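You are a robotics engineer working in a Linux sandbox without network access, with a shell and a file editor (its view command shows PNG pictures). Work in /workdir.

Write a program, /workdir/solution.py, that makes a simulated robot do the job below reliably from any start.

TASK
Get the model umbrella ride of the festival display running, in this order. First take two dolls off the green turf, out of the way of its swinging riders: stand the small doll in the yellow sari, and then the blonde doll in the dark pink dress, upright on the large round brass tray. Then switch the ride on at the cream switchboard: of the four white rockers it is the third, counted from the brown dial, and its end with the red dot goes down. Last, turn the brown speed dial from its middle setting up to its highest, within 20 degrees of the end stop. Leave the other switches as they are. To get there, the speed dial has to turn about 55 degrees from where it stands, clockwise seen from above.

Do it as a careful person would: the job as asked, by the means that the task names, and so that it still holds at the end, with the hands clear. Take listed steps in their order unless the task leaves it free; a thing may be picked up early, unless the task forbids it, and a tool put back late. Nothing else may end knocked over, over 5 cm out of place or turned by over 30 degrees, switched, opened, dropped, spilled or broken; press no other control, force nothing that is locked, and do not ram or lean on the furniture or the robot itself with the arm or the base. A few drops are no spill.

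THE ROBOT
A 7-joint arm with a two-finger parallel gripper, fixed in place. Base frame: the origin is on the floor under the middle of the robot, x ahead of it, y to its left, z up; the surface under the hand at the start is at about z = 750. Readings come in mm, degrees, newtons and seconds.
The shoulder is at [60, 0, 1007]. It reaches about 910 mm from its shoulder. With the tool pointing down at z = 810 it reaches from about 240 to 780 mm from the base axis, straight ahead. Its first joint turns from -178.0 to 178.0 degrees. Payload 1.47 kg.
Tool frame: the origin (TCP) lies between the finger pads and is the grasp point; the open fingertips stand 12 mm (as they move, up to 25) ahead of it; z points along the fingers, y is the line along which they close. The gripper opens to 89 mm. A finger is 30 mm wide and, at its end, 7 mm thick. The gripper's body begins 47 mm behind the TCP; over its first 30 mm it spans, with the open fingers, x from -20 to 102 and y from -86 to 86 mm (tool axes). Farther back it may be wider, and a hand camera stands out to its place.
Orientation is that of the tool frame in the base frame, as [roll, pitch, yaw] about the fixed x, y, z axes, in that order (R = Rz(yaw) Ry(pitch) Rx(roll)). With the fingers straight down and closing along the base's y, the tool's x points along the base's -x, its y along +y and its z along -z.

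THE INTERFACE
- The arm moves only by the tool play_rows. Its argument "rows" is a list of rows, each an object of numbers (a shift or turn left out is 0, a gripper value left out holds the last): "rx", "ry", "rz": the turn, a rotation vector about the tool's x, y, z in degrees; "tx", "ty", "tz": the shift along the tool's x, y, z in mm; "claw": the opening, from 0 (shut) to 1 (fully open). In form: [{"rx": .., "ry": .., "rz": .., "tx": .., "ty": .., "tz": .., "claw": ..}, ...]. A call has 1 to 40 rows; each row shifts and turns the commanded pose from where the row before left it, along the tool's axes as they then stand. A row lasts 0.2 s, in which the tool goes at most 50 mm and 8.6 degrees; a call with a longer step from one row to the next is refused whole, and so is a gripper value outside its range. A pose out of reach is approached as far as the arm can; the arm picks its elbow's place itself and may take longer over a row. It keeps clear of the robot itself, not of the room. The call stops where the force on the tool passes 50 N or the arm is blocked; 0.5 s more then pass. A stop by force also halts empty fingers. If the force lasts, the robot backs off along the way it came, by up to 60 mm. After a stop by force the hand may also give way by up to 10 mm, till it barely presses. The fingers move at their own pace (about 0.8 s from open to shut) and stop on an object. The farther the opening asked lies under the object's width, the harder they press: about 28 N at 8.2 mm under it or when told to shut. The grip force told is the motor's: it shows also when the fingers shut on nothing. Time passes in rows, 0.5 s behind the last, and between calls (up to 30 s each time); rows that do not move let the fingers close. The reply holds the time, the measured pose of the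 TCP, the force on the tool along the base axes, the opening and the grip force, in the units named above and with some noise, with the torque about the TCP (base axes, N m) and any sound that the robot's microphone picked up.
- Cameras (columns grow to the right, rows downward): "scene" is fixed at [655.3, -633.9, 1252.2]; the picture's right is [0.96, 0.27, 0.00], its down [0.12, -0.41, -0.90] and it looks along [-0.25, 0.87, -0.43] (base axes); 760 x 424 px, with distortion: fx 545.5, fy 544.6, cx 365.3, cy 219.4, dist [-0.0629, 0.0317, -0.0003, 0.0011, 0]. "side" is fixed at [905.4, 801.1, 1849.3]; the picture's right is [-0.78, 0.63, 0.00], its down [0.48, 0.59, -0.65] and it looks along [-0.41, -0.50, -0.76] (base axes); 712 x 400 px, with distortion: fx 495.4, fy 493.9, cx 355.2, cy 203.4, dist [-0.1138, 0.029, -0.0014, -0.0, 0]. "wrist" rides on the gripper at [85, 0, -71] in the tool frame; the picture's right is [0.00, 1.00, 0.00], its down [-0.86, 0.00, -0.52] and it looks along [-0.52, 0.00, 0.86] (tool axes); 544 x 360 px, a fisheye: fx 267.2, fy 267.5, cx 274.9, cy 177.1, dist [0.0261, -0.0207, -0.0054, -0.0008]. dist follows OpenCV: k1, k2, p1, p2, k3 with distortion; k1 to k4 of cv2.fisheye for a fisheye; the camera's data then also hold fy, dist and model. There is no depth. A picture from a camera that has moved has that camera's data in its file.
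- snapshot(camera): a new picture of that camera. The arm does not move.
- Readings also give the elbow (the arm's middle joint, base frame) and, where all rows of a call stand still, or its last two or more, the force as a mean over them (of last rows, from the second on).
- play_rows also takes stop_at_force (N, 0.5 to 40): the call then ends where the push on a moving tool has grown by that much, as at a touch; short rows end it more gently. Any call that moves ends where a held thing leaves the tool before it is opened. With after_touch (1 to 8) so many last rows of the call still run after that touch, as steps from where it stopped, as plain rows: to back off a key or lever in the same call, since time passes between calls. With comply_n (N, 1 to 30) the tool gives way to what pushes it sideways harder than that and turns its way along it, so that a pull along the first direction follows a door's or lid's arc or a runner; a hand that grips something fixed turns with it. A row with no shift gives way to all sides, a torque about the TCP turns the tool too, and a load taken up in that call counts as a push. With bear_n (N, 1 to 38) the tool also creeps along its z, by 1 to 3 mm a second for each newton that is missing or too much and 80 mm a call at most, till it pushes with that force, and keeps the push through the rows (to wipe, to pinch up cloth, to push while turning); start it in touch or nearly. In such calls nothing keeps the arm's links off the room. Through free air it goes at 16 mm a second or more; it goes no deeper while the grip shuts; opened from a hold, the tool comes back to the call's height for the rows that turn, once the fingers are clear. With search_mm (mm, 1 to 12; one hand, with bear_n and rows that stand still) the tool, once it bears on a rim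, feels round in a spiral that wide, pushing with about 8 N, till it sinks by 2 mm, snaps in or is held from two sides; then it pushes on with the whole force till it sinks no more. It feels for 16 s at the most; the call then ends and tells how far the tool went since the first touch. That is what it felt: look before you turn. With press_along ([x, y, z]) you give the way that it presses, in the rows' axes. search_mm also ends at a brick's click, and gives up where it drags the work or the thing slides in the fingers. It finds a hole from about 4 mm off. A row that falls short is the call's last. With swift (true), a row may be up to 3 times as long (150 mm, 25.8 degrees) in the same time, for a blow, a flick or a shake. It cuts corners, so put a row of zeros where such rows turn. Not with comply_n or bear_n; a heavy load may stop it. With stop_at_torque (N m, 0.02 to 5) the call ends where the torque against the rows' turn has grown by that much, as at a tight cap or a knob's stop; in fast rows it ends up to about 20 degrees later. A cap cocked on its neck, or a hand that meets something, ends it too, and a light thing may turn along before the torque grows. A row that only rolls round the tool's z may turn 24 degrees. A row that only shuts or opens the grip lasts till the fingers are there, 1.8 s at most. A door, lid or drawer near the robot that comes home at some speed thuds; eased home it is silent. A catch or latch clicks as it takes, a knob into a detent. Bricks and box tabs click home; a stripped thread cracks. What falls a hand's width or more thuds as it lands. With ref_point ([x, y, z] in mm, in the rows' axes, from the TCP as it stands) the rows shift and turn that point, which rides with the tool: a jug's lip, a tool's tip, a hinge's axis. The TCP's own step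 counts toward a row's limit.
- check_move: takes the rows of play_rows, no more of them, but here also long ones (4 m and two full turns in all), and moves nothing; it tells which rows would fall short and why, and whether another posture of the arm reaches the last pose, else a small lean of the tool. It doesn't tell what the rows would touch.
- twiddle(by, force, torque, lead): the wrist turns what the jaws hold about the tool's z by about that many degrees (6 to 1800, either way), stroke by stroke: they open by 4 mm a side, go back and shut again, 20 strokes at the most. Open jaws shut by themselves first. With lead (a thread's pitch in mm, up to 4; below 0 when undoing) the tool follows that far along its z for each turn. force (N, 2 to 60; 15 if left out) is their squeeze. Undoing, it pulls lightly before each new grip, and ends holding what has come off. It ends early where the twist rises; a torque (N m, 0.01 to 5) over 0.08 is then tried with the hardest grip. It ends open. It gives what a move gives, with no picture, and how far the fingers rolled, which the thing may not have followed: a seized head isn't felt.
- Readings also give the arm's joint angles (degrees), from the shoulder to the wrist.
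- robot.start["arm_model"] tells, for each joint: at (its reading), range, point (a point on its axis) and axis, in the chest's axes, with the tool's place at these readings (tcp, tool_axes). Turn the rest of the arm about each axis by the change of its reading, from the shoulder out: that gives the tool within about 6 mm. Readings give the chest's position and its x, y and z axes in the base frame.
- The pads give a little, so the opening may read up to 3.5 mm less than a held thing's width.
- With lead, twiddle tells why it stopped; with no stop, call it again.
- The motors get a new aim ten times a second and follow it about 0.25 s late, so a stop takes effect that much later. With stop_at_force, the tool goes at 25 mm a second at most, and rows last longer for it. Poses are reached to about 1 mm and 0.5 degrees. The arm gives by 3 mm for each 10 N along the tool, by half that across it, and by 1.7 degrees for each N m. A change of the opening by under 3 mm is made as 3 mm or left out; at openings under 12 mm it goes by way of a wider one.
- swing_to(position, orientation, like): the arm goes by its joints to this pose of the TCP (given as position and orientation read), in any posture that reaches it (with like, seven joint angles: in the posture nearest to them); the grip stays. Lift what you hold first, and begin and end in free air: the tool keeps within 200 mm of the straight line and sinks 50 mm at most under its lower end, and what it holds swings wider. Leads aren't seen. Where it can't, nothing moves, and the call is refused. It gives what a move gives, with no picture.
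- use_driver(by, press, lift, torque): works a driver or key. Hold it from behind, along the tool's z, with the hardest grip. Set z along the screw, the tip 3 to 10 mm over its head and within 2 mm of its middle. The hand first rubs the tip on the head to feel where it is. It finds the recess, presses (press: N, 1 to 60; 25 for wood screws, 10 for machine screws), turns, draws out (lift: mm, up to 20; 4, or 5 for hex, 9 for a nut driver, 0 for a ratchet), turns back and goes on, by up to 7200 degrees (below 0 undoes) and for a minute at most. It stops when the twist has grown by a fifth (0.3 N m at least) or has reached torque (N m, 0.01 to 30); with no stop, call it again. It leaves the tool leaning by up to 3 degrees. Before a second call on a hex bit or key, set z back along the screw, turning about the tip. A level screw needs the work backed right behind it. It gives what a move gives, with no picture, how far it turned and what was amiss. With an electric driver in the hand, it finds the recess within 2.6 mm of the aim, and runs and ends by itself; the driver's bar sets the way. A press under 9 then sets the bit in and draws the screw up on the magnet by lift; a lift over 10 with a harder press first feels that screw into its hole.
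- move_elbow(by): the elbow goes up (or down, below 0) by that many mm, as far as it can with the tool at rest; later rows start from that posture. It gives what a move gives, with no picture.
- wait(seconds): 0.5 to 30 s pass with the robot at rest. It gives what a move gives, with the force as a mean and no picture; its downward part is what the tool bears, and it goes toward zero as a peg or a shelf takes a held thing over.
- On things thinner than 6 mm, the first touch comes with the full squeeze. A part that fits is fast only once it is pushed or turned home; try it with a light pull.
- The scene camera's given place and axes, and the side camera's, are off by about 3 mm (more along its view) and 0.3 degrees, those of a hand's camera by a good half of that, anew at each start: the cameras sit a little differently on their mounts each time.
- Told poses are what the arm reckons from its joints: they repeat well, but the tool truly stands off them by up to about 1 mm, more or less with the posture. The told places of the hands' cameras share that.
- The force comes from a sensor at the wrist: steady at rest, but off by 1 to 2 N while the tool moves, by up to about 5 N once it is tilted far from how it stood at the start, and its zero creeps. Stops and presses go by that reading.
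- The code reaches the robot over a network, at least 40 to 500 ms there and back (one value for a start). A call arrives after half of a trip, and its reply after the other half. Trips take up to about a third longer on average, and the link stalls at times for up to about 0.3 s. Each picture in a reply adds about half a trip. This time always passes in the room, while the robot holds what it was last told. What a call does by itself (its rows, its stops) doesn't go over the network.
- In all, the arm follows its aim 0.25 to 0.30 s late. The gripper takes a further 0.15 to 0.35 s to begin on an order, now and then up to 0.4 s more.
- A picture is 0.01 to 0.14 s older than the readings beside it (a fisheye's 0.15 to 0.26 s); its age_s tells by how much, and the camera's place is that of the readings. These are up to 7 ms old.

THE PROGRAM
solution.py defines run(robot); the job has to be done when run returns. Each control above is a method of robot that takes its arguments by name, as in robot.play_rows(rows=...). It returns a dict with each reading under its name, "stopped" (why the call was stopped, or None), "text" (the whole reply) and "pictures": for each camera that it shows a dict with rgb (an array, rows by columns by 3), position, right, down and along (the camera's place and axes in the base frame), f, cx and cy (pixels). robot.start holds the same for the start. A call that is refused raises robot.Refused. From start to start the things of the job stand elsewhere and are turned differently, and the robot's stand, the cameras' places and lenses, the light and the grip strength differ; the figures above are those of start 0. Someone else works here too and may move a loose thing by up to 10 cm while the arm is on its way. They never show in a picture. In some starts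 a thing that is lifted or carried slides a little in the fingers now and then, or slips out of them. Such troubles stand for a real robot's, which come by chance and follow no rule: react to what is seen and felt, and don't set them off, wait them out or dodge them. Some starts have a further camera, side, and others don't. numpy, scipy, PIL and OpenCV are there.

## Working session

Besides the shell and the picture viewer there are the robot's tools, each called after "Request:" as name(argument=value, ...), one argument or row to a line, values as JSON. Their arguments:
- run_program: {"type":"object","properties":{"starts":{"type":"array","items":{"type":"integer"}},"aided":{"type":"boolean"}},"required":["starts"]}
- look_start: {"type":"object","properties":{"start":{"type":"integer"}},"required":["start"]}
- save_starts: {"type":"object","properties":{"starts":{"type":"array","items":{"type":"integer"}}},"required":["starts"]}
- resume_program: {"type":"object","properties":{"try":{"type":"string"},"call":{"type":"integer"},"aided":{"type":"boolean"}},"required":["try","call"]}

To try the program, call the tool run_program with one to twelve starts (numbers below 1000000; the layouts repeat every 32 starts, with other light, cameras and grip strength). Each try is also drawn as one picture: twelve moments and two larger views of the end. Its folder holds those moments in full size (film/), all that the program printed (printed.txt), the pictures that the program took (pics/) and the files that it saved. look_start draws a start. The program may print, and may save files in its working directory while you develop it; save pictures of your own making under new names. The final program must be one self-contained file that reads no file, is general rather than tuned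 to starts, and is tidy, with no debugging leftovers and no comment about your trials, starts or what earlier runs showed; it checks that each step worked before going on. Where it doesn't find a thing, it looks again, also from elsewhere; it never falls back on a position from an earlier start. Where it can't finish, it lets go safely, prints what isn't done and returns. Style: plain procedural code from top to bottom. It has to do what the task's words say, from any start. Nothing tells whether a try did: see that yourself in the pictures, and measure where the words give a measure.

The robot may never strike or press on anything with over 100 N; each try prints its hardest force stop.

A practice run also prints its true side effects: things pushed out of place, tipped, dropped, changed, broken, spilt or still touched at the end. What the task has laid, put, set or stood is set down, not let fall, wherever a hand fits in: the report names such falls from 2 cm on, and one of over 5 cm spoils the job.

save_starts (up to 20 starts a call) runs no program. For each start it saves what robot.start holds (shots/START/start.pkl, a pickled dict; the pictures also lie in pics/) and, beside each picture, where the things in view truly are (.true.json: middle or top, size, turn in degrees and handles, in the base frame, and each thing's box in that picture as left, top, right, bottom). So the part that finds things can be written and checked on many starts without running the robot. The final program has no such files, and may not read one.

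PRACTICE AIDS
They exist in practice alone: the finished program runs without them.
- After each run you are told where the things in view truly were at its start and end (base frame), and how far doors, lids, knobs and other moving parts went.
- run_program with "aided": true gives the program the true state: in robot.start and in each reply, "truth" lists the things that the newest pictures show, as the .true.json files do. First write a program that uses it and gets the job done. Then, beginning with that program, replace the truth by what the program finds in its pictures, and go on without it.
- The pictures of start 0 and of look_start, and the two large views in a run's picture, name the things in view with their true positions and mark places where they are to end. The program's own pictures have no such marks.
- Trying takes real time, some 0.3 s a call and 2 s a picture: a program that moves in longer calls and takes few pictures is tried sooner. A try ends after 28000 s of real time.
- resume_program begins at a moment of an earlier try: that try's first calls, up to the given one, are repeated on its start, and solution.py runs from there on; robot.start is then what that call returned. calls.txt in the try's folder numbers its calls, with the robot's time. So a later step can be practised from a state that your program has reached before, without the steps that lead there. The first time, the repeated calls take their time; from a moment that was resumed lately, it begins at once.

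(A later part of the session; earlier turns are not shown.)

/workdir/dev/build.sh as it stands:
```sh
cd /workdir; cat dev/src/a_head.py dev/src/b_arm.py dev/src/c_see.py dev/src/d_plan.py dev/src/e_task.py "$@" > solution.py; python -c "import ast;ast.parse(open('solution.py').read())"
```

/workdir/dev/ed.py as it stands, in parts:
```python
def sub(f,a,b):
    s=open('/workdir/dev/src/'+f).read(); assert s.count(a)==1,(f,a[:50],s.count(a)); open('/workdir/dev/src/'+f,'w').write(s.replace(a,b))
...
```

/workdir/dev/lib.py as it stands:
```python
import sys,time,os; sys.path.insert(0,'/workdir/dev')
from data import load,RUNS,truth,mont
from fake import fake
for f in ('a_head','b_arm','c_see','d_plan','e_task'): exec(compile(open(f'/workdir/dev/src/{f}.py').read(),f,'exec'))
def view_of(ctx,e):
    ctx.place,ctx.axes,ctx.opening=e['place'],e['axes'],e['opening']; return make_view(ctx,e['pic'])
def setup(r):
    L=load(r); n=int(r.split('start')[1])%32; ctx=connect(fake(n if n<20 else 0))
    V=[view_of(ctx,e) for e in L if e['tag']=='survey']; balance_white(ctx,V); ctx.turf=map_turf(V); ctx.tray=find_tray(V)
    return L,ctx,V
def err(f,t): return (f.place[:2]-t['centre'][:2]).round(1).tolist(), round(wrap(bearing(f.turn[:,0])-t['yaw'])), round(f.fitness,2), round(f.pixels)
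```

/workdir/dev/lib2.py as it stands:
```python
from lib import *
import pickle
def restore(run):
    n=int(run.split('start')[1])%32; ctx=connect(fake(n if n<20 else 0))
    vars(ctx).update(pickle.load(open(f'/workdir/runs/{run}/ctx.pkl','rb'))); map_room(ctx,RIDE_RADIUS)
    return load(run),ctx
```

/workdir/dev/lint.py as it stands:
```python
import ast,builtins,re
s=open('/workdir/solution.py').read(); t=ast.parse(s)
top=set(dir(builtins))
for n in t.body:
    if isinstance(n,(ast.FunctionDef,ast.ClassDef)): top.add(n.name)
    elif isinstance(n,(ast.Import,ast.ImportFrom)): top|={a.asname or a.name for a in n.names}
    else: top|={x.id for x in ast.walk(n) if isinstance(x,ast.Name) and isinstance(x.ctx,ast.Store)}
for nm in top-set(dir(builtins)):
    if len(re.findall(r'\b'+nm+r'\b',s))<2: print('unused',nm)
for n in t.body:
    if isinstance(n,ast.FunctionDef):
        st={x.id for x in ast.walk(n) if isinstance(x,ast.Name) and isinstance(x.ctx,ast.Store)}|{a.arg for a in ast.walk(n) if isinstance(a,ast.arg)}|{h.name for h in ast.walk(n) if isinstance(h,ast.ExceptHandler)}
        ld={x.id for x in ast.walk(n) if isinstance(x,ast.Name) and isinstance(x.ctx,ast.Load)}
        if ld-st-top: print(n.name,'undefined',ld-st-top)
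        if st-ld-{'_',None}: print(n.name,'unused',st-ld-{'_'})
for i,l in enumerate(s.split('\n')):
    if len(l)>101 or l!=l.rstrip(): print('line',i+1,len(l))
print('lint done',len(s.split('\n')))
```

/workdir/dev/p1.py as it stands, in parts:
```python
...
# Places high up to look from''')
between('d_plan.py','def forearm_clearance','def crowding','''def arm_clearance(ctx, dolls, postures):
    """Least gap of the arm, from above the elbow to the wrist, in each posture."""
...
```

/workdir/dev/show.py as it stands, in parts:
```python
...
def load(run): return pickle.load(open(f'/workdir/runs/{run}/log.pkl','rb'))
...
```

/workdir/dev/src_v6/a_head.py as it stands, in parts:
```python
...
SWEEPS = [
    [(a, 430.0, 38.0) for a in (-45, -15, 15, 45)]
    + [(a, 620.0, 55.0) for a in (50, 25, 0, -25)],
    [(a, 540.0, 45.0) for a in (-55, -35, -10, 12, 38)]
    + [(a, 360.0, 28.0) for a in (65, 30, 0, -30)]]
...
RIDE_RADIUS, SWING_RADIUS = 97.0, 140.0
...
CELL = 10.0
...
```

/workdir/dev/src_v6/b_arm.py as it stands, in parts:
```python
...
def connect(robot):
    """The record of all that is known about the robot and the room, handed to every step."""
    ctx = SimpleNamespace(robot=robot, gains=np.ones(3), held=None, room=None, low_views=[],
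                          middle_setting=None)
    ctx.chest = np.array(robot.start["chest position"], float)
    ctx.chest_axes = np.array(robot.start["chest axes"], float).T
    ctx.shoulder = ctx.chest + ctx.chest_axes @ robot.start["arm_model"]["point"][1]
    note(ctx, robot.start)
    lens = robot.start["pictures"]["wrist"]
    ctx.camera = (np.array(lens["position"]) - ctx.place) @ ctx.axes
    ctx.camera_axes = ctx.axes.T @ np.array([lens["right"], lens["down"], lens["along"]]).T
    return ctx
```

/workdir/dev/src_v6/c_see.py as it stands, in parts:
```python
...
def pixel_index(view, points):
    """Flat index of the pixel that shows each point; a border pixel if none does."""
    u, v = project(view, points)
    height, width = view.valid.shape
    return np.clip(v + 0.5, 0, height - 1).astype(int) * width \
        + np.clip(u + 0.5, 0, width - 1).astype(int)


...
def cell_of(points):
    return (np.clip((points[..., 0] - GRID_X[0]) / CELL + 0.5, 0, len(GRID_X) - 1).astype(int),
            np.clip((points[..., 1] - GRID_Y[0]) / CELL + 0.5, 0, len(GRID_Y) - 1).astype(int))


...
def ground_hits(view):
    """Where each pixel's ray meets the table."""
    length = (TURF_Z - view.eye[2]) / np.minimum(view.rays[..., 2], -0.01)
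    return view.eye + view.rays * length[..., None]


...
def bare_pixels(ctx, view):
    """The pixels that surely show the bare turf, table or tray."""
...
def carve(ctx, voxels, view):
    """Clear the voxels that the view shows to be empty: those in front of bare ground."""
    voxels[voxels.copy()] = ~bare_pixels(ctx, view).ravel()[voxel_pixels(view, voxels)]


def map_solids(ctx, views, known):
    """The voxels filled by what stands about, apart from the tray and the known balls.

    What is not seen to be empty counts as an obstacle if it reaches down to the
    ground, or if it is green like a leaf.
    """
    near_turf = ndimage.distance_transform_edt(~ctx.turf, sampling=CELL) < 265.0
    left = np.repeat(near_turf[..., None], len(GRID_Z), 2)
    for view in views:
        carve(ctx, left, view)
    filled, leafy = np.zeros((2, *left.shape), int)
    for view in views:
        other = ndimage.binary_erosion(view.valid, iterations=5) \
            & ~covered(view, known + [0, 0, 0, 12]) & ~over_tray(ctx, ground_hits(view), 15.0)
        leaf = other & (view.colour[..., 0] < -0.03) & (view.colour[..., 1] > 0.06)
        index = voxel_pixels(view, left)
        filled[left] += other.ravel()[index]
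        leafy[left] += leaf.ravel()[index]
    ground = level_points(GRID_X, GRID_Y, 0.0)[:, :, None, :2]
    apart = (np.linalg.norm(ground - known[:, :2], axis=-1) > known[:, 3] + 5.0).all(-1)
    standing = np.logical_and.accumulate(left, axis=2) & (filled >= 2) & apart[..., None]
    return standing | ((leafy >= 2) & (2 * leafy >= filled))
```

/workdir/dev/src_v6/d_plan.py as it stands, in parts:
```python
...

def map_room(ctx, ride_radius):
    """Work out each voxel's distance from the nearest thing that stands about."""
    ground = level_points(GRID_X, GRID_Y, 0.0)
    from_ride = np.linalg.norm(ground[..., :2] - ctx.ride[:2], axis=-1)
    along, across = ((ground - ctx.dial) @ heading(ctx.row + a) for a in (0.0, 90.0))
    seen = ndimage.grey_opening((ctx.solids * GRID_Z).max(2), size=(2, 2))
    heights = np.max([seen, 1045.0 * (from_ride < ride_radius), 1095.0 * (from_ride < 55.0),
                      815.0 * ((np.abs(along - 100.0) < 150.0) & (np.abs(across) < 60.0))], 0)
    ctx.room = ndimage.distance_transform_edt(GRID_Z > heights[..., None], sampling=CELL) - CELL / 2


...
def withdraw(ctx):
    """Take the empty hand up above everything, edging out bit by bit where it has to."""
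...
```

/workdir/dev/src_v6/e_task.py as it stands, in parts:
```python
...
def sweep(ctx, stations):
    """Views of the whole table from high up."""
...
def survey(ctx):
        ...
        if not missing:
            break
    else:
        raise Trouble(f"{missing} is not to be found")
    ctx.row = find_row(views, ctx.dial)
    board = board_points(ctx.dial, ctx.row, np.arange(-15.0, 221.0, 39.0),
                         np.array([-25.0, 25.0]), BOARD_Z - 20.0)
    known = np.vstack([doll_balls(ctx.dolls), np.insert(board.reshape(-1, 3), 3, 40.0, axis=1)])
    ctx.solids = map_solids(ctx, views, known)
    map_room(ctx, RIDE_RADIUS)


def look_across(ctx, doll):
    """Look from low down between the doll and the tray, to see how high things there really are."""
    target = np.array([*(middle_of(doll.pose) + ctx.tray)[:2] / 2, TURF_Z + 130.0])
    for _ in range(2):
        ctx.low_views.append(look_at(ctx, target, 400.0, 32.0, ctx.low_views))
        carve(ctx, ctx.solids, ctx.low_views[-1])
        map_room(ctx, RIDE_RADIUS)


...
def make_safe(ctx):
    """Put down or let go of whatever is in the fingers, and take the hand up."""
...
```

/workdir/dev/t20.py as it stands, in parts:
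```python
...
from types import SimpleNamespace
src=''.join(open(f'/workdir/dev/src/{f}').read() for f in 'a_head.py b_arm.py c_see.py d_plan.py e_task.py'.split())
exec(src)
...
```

```bash
cd /workdir; sed -n 330,630p dev/src/e_task.py; cat dev/t36.py; cat dev/t37.py
```

```text
            return False
        if route:
            return True
    raise Trouble(f"there is no clear way to carry {doll.name}")


def tray_slots(ctx, doll):
    """Places on the tray for the doll that leave room for the other one.

    A doll that was taken up lying may hang askew, so on an empty tray she goes to the middle.
    """
    other = middle_of(others_than(ctx, doll)[0].pose)
    side, radii = bearing(ctx.tray - other), (48.0, 55.0, 62.0)
    if not over_tray(ctx, other):
        side, radii = bearing(ctx.tray - ctx.shoulder) + 90.0, (48.0 * is_upright(doll.pose),)
        side += 180.0 * (heading(side) @ (other - ctx.tray) > 0)
    return np.array([ctx.tray + radius * heading(side + turn)
                     for radius in radii for turn in (-20.0, 0.0, 20.0)])


def bring_to_tray(ctx):
    """Hold the doll upright over the tray, allowing for a slide and for a tray that has moved."""
    for _ in range(4):
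        upright = righting(ctx.axes @ ctx.held.turn) @ ctx.axes
        places, axes = drop_poses(ctx, tray_slots(ctx, ctx.held.doll), upright, 15)
        if not carry(ctx, places, axes, off_middle(ctx, places + axes @ ctx.held.place) / 7.0):
            return
        view = look(ctx)
        if not holding(ctx) or not any([follow_tray(ctx, [view]), follow_slide(ctx, view)]):
            return


def bring_nearer(ctx):
    """Hold a lying doll over a free place, turned so that it can be stood up from there."""
    spots = level_points(np.arange(400.0, 701.0, 50.0), np.arange(-600.0, 701.0, 50.0), TURF_Z)
    spots = spots[~over_tray(ctx, spots, 110.0) & ((spots - ctx.dial) @ heading(ctx.row) > 0.0)]
    places, axes = drop_poses(ctx, spots, ctx.axes, 30)
    holds = places + axes @ (ctx.held.place + ctx.held.turn @ ctx.held.doll.hold) + 20.0 * UP
    grasps = np.array([tool_axes(bearing(way), -25.0) for way in axes @ ctx.held.turn[:, 2]])
    others = others_than(ctx, ctx.held.doll)
    costs = rank_poses(ctx, others, holds, grasps, FULL_OPENING, back=APPROACH)
    carry(ctx, places, axes, costs + np.linalg.norm(places - ctx.place, axis=1) / 150.0)


def back_off(ctx):
    """Draw the open fingers back, or up."""
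    for way in (-STAND_OFF * ctx.axes[:, 2], STAND_OFF * UP):
        if can_move(ctx, [(ctx.place + way, ctx.axes)]):
            move(ctx, [(ctx.place + way, ctx.axes)], step=15.0)
            return


def let_go(ctx):
    """Open the fingers slowly and draw them back."""
    claws = np.linspace(ctx.opening / FULL_OPENING, 1.0, 14).clip(0.0, 1.0).tolist()
    for rows in ([{"claw": claw} for claw in claws] + [{}], [{"claw": 1.0}, {}]):
        note(ctx, ctx.robot.play_rows(rows=rows))
    ctx.held = None
    back_off(ctx)


def set_down(ctx):
    """Lower the doll, if it is still held, till it rests on something, and let go."""
    held = ctx.held
    place = ctx.place + ctx.axes @ held.place
    height = ctx.place[2] - hanging(held_balls(ctx), ctx.axes[None])[0] - ground_height(ctx, place)
    held.doll.pose = SimpleNamespace(place=place - height * UP, turn=ctx.axes @ held.turn)
    if holding(ctx):
        rest(ctx)
        depth = height if held.doll.soft else height + 8.0
        move(ctx, [(ctx.place - depth * UP, ctx.axes)], step=2.0, stop_at_force=2.5)
    let_go(ctx)


def stands_on_tray(ctx, doll):
    return is_upright(doll.pose, 10.0) and off_middle(ctx, doll.pose.place) < 77.0


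def shift_doll(ctx, doll):
    """One go at getting the doll to stand on the tray, and a look at what has come of it."""
    if take(ctx, doll):
        if ctx.held.stands:
            bring_to_tray(ctx)
        else:
            bring_nearer(ctx)
    if ctx.held:
        set_down(ctx)
    find_again(ctx, doll)


def stand_sari(ctx):
    """Stand the doll in the sari on the tray, to one side so that the other fits beside her."""
    sari = ctx.dolls[0]
    look_across(ctx, sari)
    for _ in range(8):
        shift_doll(ctx, sari)
        if stands_on_tray(ctx, sari) and off_middle(ctx, sari.pose.place) > 25.0:
            return
    raise Trouble(f"{sari.name} would not stand on the tray")


def stand_blonde(ctx):
    """Stand the blonde doll beside the other, which has to be standing there first."""
    sari, blonde = ctx.dolls
    look_across(ctx, blonde)
    for _ in range(8):
        if not stands_on_tray(ctx, sari):
            stand_sari(ctx)
        shift_doll(ctx, blonde)
        if over_tray(ctx, middle_of(blonde.pose), 120.0):
            pose = sighting(ctx, sari, blonde.views, middle_of(sari.pose), 100.0)
            if pose and is_upright(pose, 10.0) and np.linalg.norm(pose.place - sari.pose.place) < 20:
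                sari.pose = pose
            else:
                find_again(ctx, sari)
        if stands_on_tray(ctx, sari) and stands_on_tray(ctx, blonde):
            return
    raise Trouble(f"{blonde.name} would not stand on the tray")


# ---------------------------------------------------------------- switch and dial

def read_board(ctx):
    """Look closely at the board: the dial's place is renewed and the rockers' marks returned."""
    views = []
    for _ in range(5):
        views.append(look_at(ctx, ctx.dial + 100.0 * heading(ctx.row), 230.0, 78.0, views))
        dial = close_dial(ctx, views[-1])
        marks = None if dial is None else find_marks(views[-1], dial, ctx.row)
        if marks is not None:
            ctx.dial = dial
            return marks
    raise Trouble("the rockers' red marks are not to be seen")


def close_dial(ctx, view):
    """The dial's place in a close view, or None."""
    span = np.arange(-60.0, 60.0, 0.7)
    return find_dial(ctx, [view], ctx.dial[0] + span, ctx.dial[1] + span)


def ride_turns(ctx):
    """Whether the riders change their places between pictures, seen from one side or another."""
    middle, views = ctx.ride + 125.0 * UP, []
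    for _ in range(2):
        views.append(look_at(ctx, middle, 430.0, 42.0, views))
        riders = covered(views[-1], [(*middle, 95.0)]) & views[-1].valid
        for _ in range(2):
            changed = np.abs(look(ctx).colour[..., 2] - views[-1].colour[..., 2]) > 0.3
            if (changed & riders).sum() > 0.05 * riders.sum():
                return True
    return False


def press_rocker(ctx, point):
    """Push down on the point with an edge of the shut fingers, till it clicks."""
    azimuths, tilts = combinations([ctx.row - 90.0, ctx.row + 90.0], [15, 22, 30])
    axes = np.array([tool_axes(*pair) for pair in zip(azimuths, tilts)])
    places = point - axes @ [-15.0, 0.0, fingertip(0.0)]
    cost = rank_poses(ctx, ctx.dolls, places + 30.0 * UP, axes, 0.0) + tilts / 10.0
    poses = [(places[k], axes[k]) for k in cheapest(cost, 4)]
    chosen = travel(ctx, [(place + 70.0 * UP, axes) for place, axes in poses])
    if chosen is None:
        raise Trouble("the rocker is out of reach")
    place, axes = poses[chosen]
    grip(ctx, 0.0)
    go(ctx, [(place + 12.0 * UP, axes)], step=15.0)
    rest(ctx)
    unloaded = ctx.force[2]
    move(ctx, [(place - 8.0 * UP, axes)], step=1.5, stop_at_force=2.0)
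    for _ in range(30):
        stopped = move(ctx, [(ctx.place - 1.5 * UP, ctx.axes)], step=0.5)
        if stopped or "click" in str(ctx.reply.get("heard")) or ctx.force[2] - unloaded > 42.0:
            break
    move(ctx, [(place + 70.0 * UP, axes)], step=15.0)
    grip(ctx, FULL_OPENING)


def switch_on(ctx):
    """Press the red end of the third rocker from the dial, till the ride is seen to turn."""
    map_room(ctx, SWING_RADIUS)
    for _ in range(3):
        mark = read_board(ctx)[2]
        red_end = heading(ctx.row + 90.0)
        red_end *= np.sign((mark - ctx.dial) @ red_end)
        press_rocker(ctx, mark - 2.0 * red_end)
        if ride_turns(ctx):
            return
    raise Trouble("the ride does not start")


def read_dial(ctx):
    """Look closely at the dial: its place is renewed and its pointer's azimuth returned."""
    views = []
    for _ in range(4):
        views.append(look_at(ctx, ctx.dial, 185.0, 84.0, views))
        dial = close_dial(ctx, views[-1])
        pointer = None if dial is None else read_pointer(views[-1], dial)
        if pointer is not None:
            ctx.dial = dial
            return pointer
    raise Trouble("the dial's pointer is not to be seen")


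def twist_dial(ctx, angle):
    """Pinch the dial and turn it clockwise by the angle."""
    opening = 2.0 * DIAL_RADIUS + 24.0
    turns, tilts = combinations(range(-45, 46, 15), [8, 15, 22])
    outward = bearing(ctx.dial - ctx.shoulder)
    cost = (turns / 45.0) ** 2 + tilts / 10.0
    for share in (-0.5, 0.5):
        axes = np.array([tool_axes(outward + a + share * angle, t) for a, t in zip(turns, tilts)])
        places = ctx.dial + 2.0 * UP - 10.0 * axes[:, :, 2]
        cost = cost + rank_poses(ctx, ctx.dolls, places + 30.0 * UP, axes, opening)
    poses = [(places[k], axes[k]) for k in cheapest(cost, 4)]
    grip(ctx, opening)
    chosen = travel(ctx, [(place - 60.0 * axes[:, 2], axes) for place, axes in poses])
    if chosen is None:
        raise Trouble("the dial is out of reach")
    place, axes = poses[chosen]
    if not move(ctx, [(place, axes)], step=5.0, stop_at_force=6.0):
        grip(ctx, 0.0)
        if abs(ctx.opening - 2.0 * DIAL_RADIUS) < 6.0:
            arm, axes = ctx.place - ctx.dial, ctx.axes
            spins = [about(UP, -a) for a in np.linspace(0.0, angle, 18)[1:]]
            move(ctx, [(ctx.dial + spin @ arm, spin @ axes) for spin in spins], stop_at_torque=1.0)
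        grip(ctx, opening)
    go(ctx, [(ctx.place - 60.0 * ctx.axes[:, 2], ctx.axes)], step=15.0)
    grip(ctx, FULL_OPENING)


def turn_up(ctx):
    """Turn the dial clockwise till its pointer is seen to stand near the end stop."""
    pointer = read_dial(ctx)
    if ctx.middle_setting is None:
        ctx.middle_setting = pointer
    for _ in range(4):
        twist_dial(ctx, DIAL_TURN - wrap(ctx.middle_setting - pointer))
        pointer = read_dial(ctx)
        if wrap(ctx.middle_setting - pointer) > DIAL_TURN - 8.0:
            return
    raise Trouble("the dial does not turn far enough")


# ---------------------------------------------------------------- the job

def make_safe(ctx):
    """Put down or let go of whatever is in the fingers, and take the hand up."""
    try:
        if ctx.held:
            set_down(ctx)
        grip(ctx, FULL_OPENING)
        if ctx.room is not None:
            withdraw(ctx)
    except (Trouble, ctx.robot.Refused) as trouble:
        print(f"The hand could not be taken clear: {trouble}.")


def make_dolls():
    """The two dolls in the order of the job.

    Each is stood up by its hold, or else shifted by its waist. Its hold lies between the two
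    widths, and the fingers had better not close along the awkward direction.
    """
    sari = SimpleNamespace(
        name="the doll in the yellow sari", balls=SARI_BALLS, pose=None, views=[], soft=True,
        hold=np.array([3.0, 1.0, 132.0]), waist=np.array([4.0, -2.0, 88.0]),
        widths=(14.0, 60.0), awkward=1.3 * heading(142.0))
    blonde = SimpleNamespace(
        name="the blonde doll", balls=BLONDE_BALLS, pose=None, views=[], soft=False,
        hold=np.array([-8.0, 2.0, 145.0]), waist=np.array([-1.0, -1.0, 52.0]),
        widths=(50.0, 78.0), awkward=1.8 * heading(17.0))
    return [sari, blonde]


def run(robot):
    """Do the steps in their order; a step that fails is begun again, a few times in all."""
    ctx = connect(robot)
    ctx.dolls = make_dolls()
    steps = [(survey, "finding the things"),
             (stand_sari, "standing the doll in the yellow sari on the tray"),
             (stand_blonde, "standing the blonde doll on the tray"),
             (switch_on, "switching the ride on"),
             (turn_up, "turning the dial up"),
             (withdraw, "taking the hand clear")]
    setbacks = 0
    while steps and setbacks < 4:
        step, name = steps[0]
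        try:
            step(ctx)
            steps.pop(0)
        except (Trouble, robot.Refused) as trouble:
            print(f"While {name}: {trouble}.")
            setbacks += 1
            make_safe(ctx)
    if steps:
        print("Not done: " + "; ".join(name for _, name in steps) + ".")
    else:
        print("The job is done.")
from lib2 import *
run='041_start28'
L,ctx=restore(run); M=pickle.load(open(f'/workdir/runs/{run}/moves.pkl','rb')); ctx.robot.start.update(M['start']); map_room(ctx,SWING_RADIUS)
H=ndimage.grey_opening((ctx.solids*GRID_Z).max(2),size=(2,2))
ix=[i for i,x in enumerate(GRID_X) if 480<=x<=740 and i%2==0]; iy=[j for j,y in enumerate(GRID_Y) if -340<=y<=20 and j%2==0]
print('    ',' '.join(f'{GRID_Y[j]:4.0f}' for j in iy))
for i in ix: print(f'{GRID_X[i]:4.0f}',' '.join(f'{H[i,j]:4.0f}' if H[i,j] else '   .' for j in iy))
point=np.array([636.,-282,810])
az,ti=combinations([ctx.row-90,ctx.row+90],[15,22,30]); axes=np.array([tool_axes(*p) for p in zip(az,ti)]); pl=point-axes@[-15.,0,25.]+30*UP
print(ctx.row,hand_clearance(ctx,ctx.dolls,pl,axes,0.),easy_postures(ctx,pl,axes)[1],arm_clearance(ctx,ctx.dolls,easy_postures(ctx,pl,axes)[0]))
print(hand_clearance(ctx,ctx.dolls,pl+40*UP,axes,89.))
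P=easy_postures(ctx,pl,axes)[0]; print(P.round())
points,hinges=forward(ctx,P)[:2]
arm = np.stack([points[:, joint] + along * hinges[:, 4] + aside * hinges[:, hinge] for joint, along, hinge, aside in ARM_BALLS], 1)
g=clearance(ctx,ctx.dolls,arm,ARM_RADIUS); print(g.round()); print([arm[k,g[k].argmin()].round() for k in range(6)])
lab,n=ndimage.label(H>960)
for k in range(1,n+1):
    c=np.argwhere(lab==k); print(len(c),GRID_X[c[:,0]].min(),GRID_X[c[:,0]].max(),GRID_Y[c[:,1]].min(),GRID_Y[c[:,1]].max(),H[lab==k].max())
img=cv2.applyColorMap(np.uint8(np.clip((H-740)/2,0,255)),cv2.COLORMAP_JET); img[H==0]=0; img[(H==0)&ctx.turf]=(0,60,0)
cv2.imwrite('t.png',cv2.resize(img[::-1,::-1],None,fx=5,fy=5,interpolation=cv2.INTER_NEAREST))
from lib2 import *
import glob
for f in sorted(glob.glob('/workdir/runs/0[234]*/ctx.pkl')):
    r=f.split('/')[-2]; C=pickle.load(open(f,'rb'))
    if 'solids' not in C or int(r[:3])<25: continue
    S=C['solids']; standing=np.logical_and.accumulate(S,axis=2); F=S&~standing
    lab,n=ndimage.label(F,np.ones((3,3,3))); d=ndimage.distance_transform_edt(~standing,sampling=10.)
    for k in range(1,n+1):
        c=np.argwhere(lab==k); p=c*10+GRID_CORNER
        foot=np.zeros(S.shape[:2],bool); foot[c[:,0],c[:,1]]=1
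        if not ndimage.binary_opening(foot,np.ones((2,2))).any(): continue
        if p[:,2].max()>945 and np.hypot(p[:,0]-60,p[:,1]).min()<1000: print(r,len(c),p.min(0).astype(int),p.max(0).astype(int),round(d[lab==k].min()))
L,ctx=restore('041_start28'); V=[view_of(ctx,e) for e in L[:8]]
for i,v in enumerate(V):
    k=pixel_index(v,np.array([455.,-230,1135])); print(i,divmod(k,544),v.valid.ravel()[k],v.lens['rgb'].reshape(-1,3)[k],ground_hits(v).reshape(-1,3)[k].round())
```

```bash
cd /workdir/dev; python t37.py 2>&1 | head -80; python - <<'E'
import json,glob,collections
D=collections.defaultdict(list)
for f in glob.glob('/workdir/shots/*/pics/*scene*.true.json'):
    T=json.load(open(f))
    T=T if isinstance(T,list) else T.get('things',T)
    for t in T:
        D[t.get('name')].append((t.get('middle') or t.get('top'),t.get('size')))
for k,v in D.items(): print(k,len(v),v[0])
E
```

```text
025_start320 49 [ 780  420 1030] [ 800  430 1140] 20
025_start320 232 [ 790  450 1010] [ 840  490 1170] 14
025_start320 161 [800 510 980] [ 860  550 1140] 14
025_start322 535 [650 650 770] [ 720  840 1100] 10
025_start322 1219 [740 630 770] [ 900  760 1110] 10
025_start325 80 [740 420 990] [ 750  430 1200] 10
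025_start325 56 [ 780  420 1030] [ 800  430 1140] 30
025_start325 299 [ 790  450 1000] [ 840  490 1170] 10
025_start325 160 [820 520 950] [ 870  560 1140] 10
025_start328 7 [530  30 930] [540  50 950] 57
025_start328 225 [650 700 820] [ 710  870 1060] 10
026_start641 234 [530 830 770] [ 590 1000  950] 10
026_start641 250 [ 790  500 1030] [ 850  550 1170] 54
026_start641 183 [ 800  560 1020] [ 870  620 1160] 51
026_start643 126 [810 530 870] [ 870  560 1130] 10
026_start644 10 [570  50 940] [590  70 960] 79
026_start644 388 [580 790 770] [ 600  920 1050] 10
026_start644 2635 [700 690 770] [ 980 1000 1090] 10
026_start644 93 [780 150 770] [790 190 970] 10
026_start644 403 [900 470 770] [1100  600  950] 10
026_start644 54 [910 130 820] [ 940  140 1050] 10
026_start646 92 [770 280 780] [ 850  300 1040] 10
026_start646 431 [870 520 770] [1060  670  980] 10
026_start649 48 [ 620 -750  900] [ 650 -710  960] 10
026_start649 800 [750 620 770] [ 900  750 1130] 10
026_start651 2419 [670 640 770] [ 980 1000 1100] 10
026_start651 49 [760  70 880] [ 780   80 1040] 10
026_start651 61 [830 160 820] [ 870  190 1010] 10
026_start652 75 [520 870 770] [540 940 970] 10
026_start652 11 [530 -30 930] [560 -10 950] 28
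026_start652 147 [790 300 930] [ 840  340 1130] 10
026_start652 20 [ 810  370 1020] [ 860  400 1060] 17
026_start652 18 [820 390 950] [ 860  400 1000] 10
026_start652 357 [850 600 770] [1060  730  970] 10
026_start654 124 [790 300 900] [ 820  340 1130] 10
026_start654 149 [810 370 870] [ 870  400 1060] 10
026_start654 416 [850 590 770] [1050  740  960] 10
026_start654 9 [890 -90 950] [930 -70 970] 157
026_start654 55 [900 370 770] [930 390 990] 22
027_start654 96 [730 290 850] [ 780  360 1010] 10
027_start654 182 [810 370 810] [ 870  390 1060] 10
027_start654 8 [890 -80 950] [920 -70 960] 163
028_start647 108 [ 790  400 1020] [ 840  440 1150] 30
028_start647 59 [ 800  460 1000] [ 860  490 1070] 24
028_start653 131 [530 800 810] [560 950 970] 10
028_start655 296 [520 420 770] [570 540 960] 10
028_start655 279 [520 870 770] [ 590 1000  950] 10
028_start655 66 [ 800  560 1060] [ 840  610 1160] 22
028_start656 385 [830 590 770] [1060  710  980] 10
028_start658 61 [740 310 840] [ 790  390 1000] 10
028_start658 255 [ 790  300 1000] [ 840  340 1130] 17
028_start658 192 [810 370 800] [ 870  400 1060] 10
028_start658 482 [850 600 770] [1070  840  960] 10
028_start658 362 [1040  180 1010] [1150  310 1120] 10
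028_start659 342 [660 650 770] [ 710  790 1070] 10
028_start659 494 [820 630 900] [ 880  720 1100] 10
029_start659 532 [660 650 770] [ 720  850 1090] 10
029_start659 74 [770 100 890] [ 800  140 1080] 10
029_start659 17 [800 180 990] [ 820  190 1030] 10
029_start659 441 [830 630 890] [ 880  750 1100] 10
029_start960 142 [530 790 780] [560 920 990] 14
029_start960 192 [810 520 960] [ 860  550 1160] 10
029_start963 117 [810 520 950] [ 860  550 1130] 10
029_start973 125 [800 300 980] [ 840  330 1120] 10
029_start978 75 [740 290 870] [ 810  340 1080] 10
029_start978 269 [ 780  300 1000] [ 840  340 1140] 20
029_start978 109 [810 370 880] [ 870  390 1050] 10
029_start978 383 [840 600 770] [1040  740  960] 10
029_start978 477 [1040  180 1000] [1150  350 1120] 10
029_start979 406 [660 660 820] [ 720  840 1030] 10
032_start23 114 [750 170 770] [ 790  200 1140] 10
032_start23 134 [ 770  210 1070] [ 840  240 1210] 10
032_start23 370 [870 520 770] [1070  660  970] 10
032_start25 1512 [680 650 770] [ 860 1000 1080] 10
032_start26 431 [700 690 770] [ 790  830 1080] 10
032_start26 95 [900 130 770] [ 950  150 1070] 10
034_start1001 35 [ 630 -760  900] [ 660 -720  950] 10
034_start1001 1041 [680 630 770] [ 900  760 1120] 10
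034_start1005 466 [530  30 770] [620 240 950] 10
034_start1005 198 [800 300 930] [ 840  340 1130] 10
yellow sari doll 20 (None, [85.0, 75.0, 170.0])
large brass tray 20 (None, [230.0, 230.0, 20.0])
blonde doll 20 (None, [76.0, 61.0, 172.0])
umbrella switch 20 (None, None)
speed dial 20 (None, None)
sponge 11 (None, None)
lights switch 12 (None, None)
carousel switch 12 (None, None)
small potted plant 8 (None, [225.0, 105.0, 138.0])
swing switch 11 (None, None)
umbrella ride canopy 2 (None, None)
rose-frocked doll rider 1 (None, None)
blue-frocked doll rider 1 (None, None)
canopy tassel 2 (None, None)
blonde doll's left arm 3 (None, None)
blonde doll's right arm 3 (None, None)
ride switchboard cord 3 (None, None)
spray bottle trigger 2 (None, None)
ride switchboard plug 2 (None, [36.0, 40.0, 43.0])
spray bottle 2 (None, [111.0, 58.0, 270.0])
```

```bash
cd /workdir/dev; python - <<'E'
from ed import *
sub('c_see.py','''    ground, or if it is green like a leaf.
''','''    ground, or if it is green like a leaf and close to something that does.
''')
sub('c_see.py','''    return standing | ((leafy >= 2) & (2 * leafy >= filled))''','''    close = ndimage.distance_transform_edt(~standing, sampling=CELL) < 120.0
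    return standing | ((leafy >= 2) & (2 * leafy >= filled) & close)''')
E
cd ..; sh dev/build.sh dev/spy.py; python dev/lint.py
```

```text
_wrap undefined {'g'}
line 1697 136
line 1700 215
line 1703 200
line 1704 201
line 1707 207
line 1721 267
line 1724 117
line 1726 102
line 1734 236
line 1736 186
line 1746 127
line 1757 120
line 1767 115
line 1768 170
line 1770 154
line 1772 181
line 1777 161
lint done 1778
```

Request:
run_program(
  starts=[28],
  aided=true,
)

```text
start 28: the program ran to its end; ended at 269 s after 179 calls; force stops 0; side effects: none; picture: runs/042_start28/film.png
truly, at the start (base frame, mm): yellow sari doll middle [662.0, 349.0, 841.0], turned -49.0 degrees; large brass tray middle [393.0, 137.0, 760.0], turned -147.0 degrees; blonde doll middle [789.0, -54.0, 842.0], turned 29.0 degrees; umbrella switch middle [624.0, -282.0, 802.0], turned to -0.0 degrees (shut 0.0, open 24.0); speed dial middle [625.0, -443.0, 813.0], turned to 60.0 degrees (shut 0.0, open 120.0); small potted plant middle [623.0, -96.0, 825.0], turned -90.0 degrees; swing switch middle [624.0, -235.0, 802.0], turned to -0.0 degrees (shut 0.0, open 24.0); blonde doll's right arm middle [770.0, -85.0, 851.0], turned to 62.0 degrees (shut 0.0, open 130.0)
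truly, at the end (base frame, mm): yellow sari doll middle [384.0, 183.0, 839.0], turned 8.0 degrees; large brass tray middle [393.0, 137.0, 760.0], turned -147.0 degrees; blonde doll middle [407.0, 86.0, 840.0], turned 104.0 degrees; umbrella switch middle [625.0, -282.0, 802.0], turned to 24.0 degrees (shut 0.0, open 24.0); speed dial middle [625.0, -443.0, 813.0], turned to 114.4 degrees (shut 0.0, open 120.0); swing switch middle [624.0, -235.0, 802.0], turned to -0.0 degrees (shut 0.0, open 24.0); carousel switch middle [624.0, -329.0, 802.0], turned to -0.0 degrees (shut 0.0, open 24.0); small potted plant middle [623.0, -96.0, 825.0], turned -90.0 degrees
truly, parts that move: umbrella switch turns from 0 (shut) to 24 (open) degrees: -0 at the start, -0 to 24 on the way, 24 at the end; speed dial turns from 0 (shut) to 120 (open) degrees: 60 at the start, 60 to 114.4 on the way, 114.4 at the end; swing switch turns from 0 (shut) to 24 (open) degrees: -0 at the start, -0 to -0 on the way, -0 at the end; blonde doll's right arm turns from 0 (shut) to 130 (open) degrees: 62 at the start, 61.9 to 62 on the way, 61.9 at the end; umbrella ride canopy turns from 0 (shut) to 360 (open) degrees: -0 at the start, -0 to 2728.5 on the way, 2728.5 at the end; blue-frocked doll rider turns from -70 (shut) to 70 (open) degrees: -0 at the start, -0 to 3.2 on the way, 3.2 at the end; rose-frocked doll rider turns from -70 (shut) to 70 (open) degrees: -0 at the start, -0 to 3.2 on the way, 3.2 at the end; black-hatted doll rider turns from -70 (shut) to 70 (open) degrees: 0 at the start, -0.1 to 3.6 on the way, 3.6 at the end
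The job is done.
```

```bash
cd /workdir/dev; cp -r src src_v7; grep -n "map_room\|make_safe" src/*.py spy.py; python - <<'E'
from ed import *
sub('d_plan.py','def map_room(ctx, ride_radius):','def map_room(ctx):')
sub('d_plan.py','''    heights = np.max([seen, 1045.0 * (from_ride < ride_radius), 1095.0 * (from_ride < 55.0),''','''    heights = np.max([seen, 1045.0 * (from_ride < ctx.ride_radius), 1095.0 * (from_ride < 55.0),''')
sub('b_arm.py','''                          middle_setting=None)''','''                          ride_radius=RIDE_RADIUS, middle_setting=None)''')
sub('e_task.py','''    ctx.solids = map_solids(ctx, views, known)
    map_room(ctx, RIDE_RADIUS)
''','''    ctx.solids = map_solids(ctx, views, known)
    map_room(ctx)


def revise_map(ctx, views):
    """Clear from the map what these further views show to be empty."""
    for view in views:
        carve(ctx, ctx.solids, view)
    map_room(ctx)
''')
sub('e_task.py','''        carve(ctx, ctx.solids, ctx.low_views[-1])
        map_room(ctx, RIDE_RADIUS)
''','''        revise_map(ctx, ctx.low_views[-1:])
''')
sub('e_task.py','''    map_room(ctx, SWING_RADIUS)
''','''    ctx.ride_radius = SWING_RADIUS
    map_room(ctx)
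''')
sub('e_task.py','''def make_safe(ctx):
    """Put down or let go of whatever is in the fingers, and take the hand up."""''','''def recover(ctx):
    """Put down or let go of whatever is in the fingers, take the hand up and look round anew."""''')
sub('e_task.py','''            withdraw(ctx)
    except (Trouble''','''            withdraw(ctx)
            revise_map(ctx, sweep(ctx, SWEEPS[-1]))
    except (Trouble''')
sub('e_task.py','            make_safe(ctx)','            recover(ctx)')
E
cat spy.py | cut -c1-200
```

```text
src/d_plan.py:29:def map_room(ctx, ride_radius):
src/e_task.py:87:    map_room(ctx, RIDE_RADIUS)
src/e_task.py:96:        map_room(ctx, RIDE_RADIUS)
src/e_task.py:510:    map_room(ctx, SWING_RADIUS)
src/e_task.py:576:def make_safe(ctx):
src/e_task.py:624:            make_safe(ctx)


# ---- development logging (not part of the final program)
import pickle, time, traceback, functools
_OUT=[]; _PICS=[]; _S=SimpleNamespace(ctx=None,truth={},depth=0,clock=0)
def _say(s): _OUT.append(f"{_S.clock:6.1f} "+"  "*_S.depth+s)
def _t(n):
    t=_S.truth.get(n)
    return '' if not t else f"[{n[:2]} {t['centre'][0]:.0f},{t['centre'][1]:.0f},{t['foot_top_z'][0]:.0f} y{t['yaw']:.0f} t{t['tilt']}]"
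def _fmt(x):
    if isinstance(x,SimpleNamespace):
        if hasattr(x,'fitness'): return f"pose({(x.place+85*x.turn[:,2]).round().astype(int).tolist()} y{bearing(x.turn[:,0]):.0f} t{np.degrees(np.arccos(min(x.turn[2,2],1))):.0f} q{x.fitness:.2f} tot
        if hasattr(x,'eye'): return f"view{len(_PICS)-1}"
        if hasattr(x,'sight') and hasattr(x,'axis'):
            c=_S.ctx; a=c.axes@x.axis/np.linalg.norm(x.axis); return f"head c{x.centre.round(1).tolist()} lean{np.degrees(a[:2]).round(1).tolist()} sight{x.sight.round(3).tolist()} view{len(_PICS)-1}"
        if hasattr(x,'stands'): return f"grasp(z{x.hold[2]:.0f} up{x.lift[2]:.0f} az{bearing(x.axes[:,1])+90:.0f} tilt{np.degrees(np.arctan2(x.axes[2,0],-x.axes[2,2])):.0f} {'S' if x.stands else 'R'})
        return ''
    if isinstance(x,list): return ' '.join(_fmt(y) for y in x[:1])
    if isinstance(x,np.ndarray): return str(x.round(1).tolist()) if x.size<=3 else (f"az{bearing(x[:,1])-90:.0f} tilt{np.degrees(np.arccos(-x[2,2])):.0f}" if x.shape==(3,3) else str(x[-2].round(1).tol
    return str(x)[:80]
def _wrap(name,state):
    f=globals()[name]
    @functools.wraps(f)
    def g(*a,**k):
        if a and hasattr(a[0],'robot'): _S.ctx=a[0]
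        h=getattr(_S.ctx,'held',None); _S.depth+=1; t0=time.process_time()
        try: r=f(*a,**k)
        except Exception as e:
            _S.depth-=1; _say(f"{name} RAISED {e!r}"[:200]); raise
        _S.depth-=1; c=_S.ctx; d=[x for x in a if hasattr(x,'widths')] or ([h.doll] if h else [])
        if name in('follow_tray','follow_slide') and not r: return r
        n={'the blonde doll':'blonde doll'}.get(d[0].name,'yellow sari doll') if d else None
        _say(f"{name} -> {_fmt(r)}"+(f" tcp{c.place.round().astype(int).tolist()} w{c.opening} g{c.squeeze} J{c.joints.round().astype(int).tolist()}" if state else '')+(' '+_t(n) if n else '')+(f" cpu
        return r
    globals()[name]=g
for _n in 'sighting follow_tray plan_grasps ride_turns read_board read_dial look_at sight_head follow_slide'.split():
    if _n in globals() and _n!='locate': _wrap(_n,False)
for _n in 'approach close_on take carry set_down press_rocker twist_dial survey bring_nearer'.split():
    if _n in globals(): _wrap(_n,True)
class _Spy:
    def __init__(s,r): s._r=r; s.start=r.start; s.Refused=r.Refused; s.n=0
    def __getattr__(s,n):
        def call(**k):
            r=getattr(s._r,n)(**k); s.n+=1; _S.clock=r.get('clock',_S.clock)
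            for t in r.get('truth') or []: _S.truth[t['name']]=t
            if (r.get('stopped') or r.get('heard')): _say(f"! call{s.n} {str(r.get('stopped'))[11:62]} heard={r.get('heard')} z={r['position'][2]} F={r['wrist_force']} w={r['gripper_width']} {_t('yell
            if n=='snapshot':
                c=_S.ctx; _PICS.append(dict(tag=str(len(_PICS)),cam=k['camera'],pic=r['pictures'][k['camera']],truth=r.get('truth'),place=c.place,axes=c.axes,opening=c.opening,call=s.n))
            return r
        return call
_run=run
def run(robot):
    try: _run(_Spy(robot))
    except Exception: _say(traceback.format_exc()); raise
    finally:
        open('log.txt','w').write('\n'.join(_OUT)+'\n'); pickle.dump(_PICS,open('log.pkl','wb'))
        for d in _S.ctx.dolls: d.views=[]
        pickle.dump({k:v for k,v in vars(_S.ctx).items() if k not in('robot','room','reply','low_views')},open('ctx.pkl','wb'))

_cm=can_move
def can_move(ctx,poses):
    ok=_cm(ctx,poses)
    if not ok and ctx.held: _S.cm=getattr(_S,'cm',0)+1
    return ok
_mv=move
def move(ctx,poses,*a,**k):
    if ctx.held and k.get('turn')==5.0:
        b=held_balls(ctx); hs=[p[2]-hanging(b,r[None])[0]-TURF_Z for p,r in poses]
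        _say(f"route n{len(poses)} foot max {max(hs):.0f} mean {np.mean(hs):.0f} refused {getattr(_S,'cm',0)}"); _S.cm=0
    return _mv(ctx,poses,*a,**k)

_MOVES=[]
_mv2=move
def move(ctx,poses,step=40.0,turn=7.0,**k):
    start=(ctx.place,ctx.axes); path=[start]+interpolate([start]+poses,25.0,5.0)
    j0=ctx.joints.copy()
    post,_=trace(ctx,np.array([[p for p,_ in path]]),np.array([[r for _,r in path]]))
    r=_mv2(ctx,poses,step=step,turn=turn,**k)
    e0=forward(ctx,j0[None])[0][0,3]; ep=forward(ctx,post[0,-1:])[0][0,3]; e1=forward(ctx,ctx.joints[None])[0][0,3]
    _MOVES.append(dict(j0=j0,start=start,poses=poses,j1=ctx.joints.copy(),end=(ctx.place,ctx.axes),pred=post[0,-1],stopped=r,elbow=ctx.reply.get('elbow'),clock=_S.clock))
    sw=abs(np.prod(np.sin(np.radians(ctx.joints[1:3]))))
    gap=99 if ctx.room is None else min(arm_clearance(ctx,[d for d in ctx.dolls if not(ctx.held and d is ctx.held.doll)],np.vstack([post[0],ctx.joints])))
    if np.linalg.norm(ep-e1)>60 or sw>0.75 or gap<20:
        _say(f"ELBOW sw{sw:.2f} gap{gap:.0f} {e0.round().tolist()} -> pred {ep.round().tolist()} real {e1.round().tolist()} J{j0.round().tolist()} -> {ctx.joints.round().tolist()}")
    return r
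_run2=run
def run(robot):
    try: _run2(robot)
    finally: pickle.dump(dict(moves=_MOVES,start={k:v for k,v in robot.start.items() if k in('arm_model','chest position','chest axes')}),open('moves.pkl','wb'))
```

```bash
cd /workdir; cat > dev/phantom.py <<'E'

_ms=map_solids
def map_solids(ctx,views,known):
    S=_ms(ctx,views,known)
    i,j=cell_of(np.array([455.,-230.]))
    S[i-1:i+2,j-1:j+2,37:40]=True
    return S
E
sh dev/build.sh; python dev/lint.py; sh dev/build.sh dev/phantom.py dev/spy.py
```

```text
lint done 1697
```

Request:
run_program(
  starts=[28],
  aided=true,
)

```text
start 28: the program ran to its end; ended at 377 s after 285 calls; force stops 0; side effects: none; picture: runs/043_start28/film.png
truly, at the start (base frame, mm): yellow sari doll middle [662.0, 349.0, 841.0], turned -49.0 degrees; large brass tray middle [393.0, 137.0, 760.0], turned -147.0 degrees; blonde doll middle [789.0, -54.0, 842.0], turned 29.0 degrees; umbrella switch middle [624.0, -282.0, 802.0], turned to -0.0 degrees (shut 0.0, open 24.0); speed dial middle [625.0, -443.0, 813.0], turned to 60.0 degrees (shut 0.0, open 120.0); small potted plant middle [623.0, -96.0, 825.0], turned -90.0 degrees; swing switch middle [624.0, -235.0, 802.0], turned to -0.0 degrees (shut 0.0, open 24.0); blonde doll's right arm middle [770.0, -85.0, 851.0], turned to 62.0 degrees (shut 0.0, open 130.0)
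truly, at the end (base frame, mm): yellow sari doll middle [388.0, 180.0, 839.0], turned -2.0 degrees; large brass tray middle [393.0, 137.0, 760.0], turned -147.0 degrees; blonde doll middle [402.0, 78.0, 840.0], turned 118.0 degrees; umbrella switch middle [624.0, -282.0, 802.0], turned to -0.0 degrees (shut 0.0, open 24.0); speed dial middle [625.0, -443.0, 813.0], turned to 60.0 degrees (shut 0.0, open 120.0); blonde doll's right arm middle [433.0, 58.0, 849.0], turned to 61.9 degrees (shut 0.0, open 130.0); blonde doll's left arm middle [394.0, 99.0, 839.0], turned to 6.0 degrees (shut 0.0, open 130.0); small potted plant middle [623.0, -96.0, 825.0], turned -90.0 degrees
truly, parts that move: umbrella switch turns from 0 (shut) to 24 (open) degrees: -0 at the start, -0 to -0 on the way, -0 at the end; speed dial turns from 0 (shut) to 120 (open) degrees: 60 at the start, 60 to 60 on the way, 60 at the end; swing switch turns from 0 (shut) to 24 (open) degrees: -0 at the start, -0 to -0 on the way, -0 at the end; blonde doll's right arm turns from 0 (shut) to 130 (open) degrees: 62 at the start, 61.9 to 62 on the way, 61.9 at the end; umbrella ride canopy turns from 0 (shut) to 360 (open) degrees: -0 at the start, -0 to -0 on the way, -0 at the end; blue-frocked doll rider turns from -70 (shut) to 70 (open) degrees: -0 at the start, -0 to -0 on the way, -0 at the end; rose-frocked doll rider turns from -70 (shut) to 70 (open) degrees: -0 at the start, -0 to -0 on the way, -0 at the end; black-hatted doll rider turns from -70 (shut) to 70 (open) degrees: 0 at the start, 0 to 0 on the way, 0 at the end
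While switching the ride on: the rocker is out of reach.
While switching the ride on: the rocker is out of reach.
While switching the ride on: the rocker is out of reach.
While switching the ride on: the rocker is out of reach.
Not done: switching the ride on; turning the dial up; taking the hand clear.
```

```bash
cd /workdir/dev; cat lib2.py | head -40; cat > t38.py <<'E'
from lib2 import *
L,ctx=restore('043_start28')
i,j=cell_of(np.array([455.,-230.])); print(ctx.solids[i-1:i+2,j-1:j+2,37:40].sum(), len(L))
for n,e in enumerate(L[-10:]):
    v=view_of(ctx,e); k=pixel_index(v,np.array([455.,-230,1140])); print(n,v.eye.round(),divmod(int(k),544),v.valid.ravel()[k],bare_pixels(ctx,v).ravel()[k],ground_hits(v).reshape(-1,3)[k].round())
E
python t38.py; tail -30 ../runs/043_start28/log.txt | cut -c1-160
```

```text
from lib import *
import pickle
def restore(run):
    n=int(run.split('start')[1])%32; ctx=connect(fake(n if n<20 else 0))
    vars(ctx).update(pickle.load(open(f'/workdir/runs/{run}/ctx.pkl','rb'))); map_room(ctx,RIDE_RADIUS)
    return load(run),ctx
 137.7     plan_grasps -> grasp(z145 up0 az26 tilt30 S) [bl 789,-54,756 y29 t0]
 148.9     sighting -> pose([788, -54, 841] y26 t0 q1.80 tot9461) [bl 789,-54,756 y29 t0]
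 152.4     sighting -> pose([787, -53, 841] y29 t0 q1.89 tot24322) [bl 789,-54,756 y29 t0]
 157.8   approach -> grasp(z145 up0 az26 tilt30 S) tcp[780, -55, 902] w88.8 g0.0 J[-12, 37, 6, 85, 22, 34, -49] [bl 789,-54,756 y29 t0]
 165.0   close_on -> None tcp[780, -55, 902] w58.3 g27.0 J[-12, 37, 6, 85, 22, 34, -49] [bl 788,-51,755 y29 t2]
 166.1   sight_head -> head c[-4.3, -3.1, 3.7] lean[3.0, -0.7] sight[-0.833, -0.025, 0.552] view19 [bl 788,-51,755 y29 t2]
 169.7 take -> True tcp[780, -55, 939] w58.3 g27.4 J[-12, 35, 6, 83, 20, 39, -47] [bl 788,-51,793 y29 t2]
 169.7   route n18 foot max 38 mean 38 refused 0
 177.6 carry -> True tcp[402, 68, 943] w58.3 g27.6 J[-24, -11, 18, 134, 29, 76, -134] [bl 399,77,797 y119 t2]
 178.6   sight_head -> head c[-3.9, -3.1, 3.9] lean[1.2, 1.9] sight[-0.834, -0.025, 0.551] view20 [bl 399,77,797 y119 t2]
 185.2   ! call119 row 23: the force on the tool changed by as much as heard=None z=899.5 F=[-1.0, 0.7, 0.3] w=58.3 [ye 388,180,754 y-2 t0][bl 399,77,753 y119 t
 192.7 set_down -> None tcp[420, 32, 970] w88.8 g0.0 J[-25, -8, 14, 126, 26, 82, -135] [bl 402,78,754 y118 t0]
 197.3 look_at -> view21
 201.7 look_at -> view22
 201.7 sighting -> pose([400, 79, 839] y117 t0 q1.07 tot9519) [bl 402,78,754 y118 t0]
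 201.7 sighting -> pose([388, 182, 839] y-4 t0 q1.49 tot9624) [ye 388,180,754 y-2 t0]
 213.9   look_at -> view23
 213.9 read_board -> [636.0, -280.9, 810.0]
 213.9 press_rocker RAISED Trouble('the rocker is out of reach')
 254.8   look_at -> view33
 259.3   look_at -> view34
 259.3 read_board -> [636.6, -280.9, 810.0]
 259.3 press_rocker RAISED Trouble('the rocker is out of reach')
 300.1   look_at -> view44
 300.1 read_board -> [635.7, -280.7, 810.0]
 300.1 press_rocker RAISED Trouble('the rocker is out of reach')
 340.7   look_at -> view54
 345.3   look_at -> view55
 345.3 read_board -> [636.3, -281.7, 810.0]
 345.3 press_rocker RAISED Trouble('the rocker is out of reach')Traceback (most recent call last):
  File "/workdir/dev/t38.py", line 2, in <module>
    L,ctx=restore('043_start28')
          ~~~~~~~^^^^^^^^^^^^^^^
  File "/workdir/dev/lib2.py", line 5, in restore
    vars(ctx).update(pickle.load(open(f'/workdir/runs/{run}/ctx.pkl','rb'))); map_room(ctx,RIDE_RADIUS)
                                                                              ~~~~~~~~^^^^^^^^^^^^^^^^^
TypeError: map_room() takes 1 positional argument but 2 were given
```

```bash
cd /workdir/dev; sed -i 's/map_room(ctx,RIDE_RADIUS)/map_room(ctx)/' lib2.py; python t38.py
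```

```text
23 65
0 [ 525. -344. 1028.] (155, 0) False False [427. 143. 756.]
1 [ 375. -451. 1301.] (359, 53) False False [664. 239. 756.]
2 [ 510. -317. 1302.] (359, 213) False False [371. -60. 756.]
3 [ 601.  -97. 1301.] (359, 472) False False [ 160. -542.  756.]
4 [ 598.  113. 1302.] (359, 535) False False [ 267. -892.  756.]
5 [ 493.  337. 1302.] (359, 526) False False [ 621. -622.  756.]
6 [ 229.  364. 1276.] (359, 518) False False [ 810. -783.  756.]
7 [ 408.  200. 1276.] (301, 543) False False [ 480. -935.  756.]
8 [ 461.   -0. 1276.] (175, 543) False False [ 438. -821.  756.]
9 [ 408. -202. 1276.] (58, 278) True False [ 587. -311.  756.]
```

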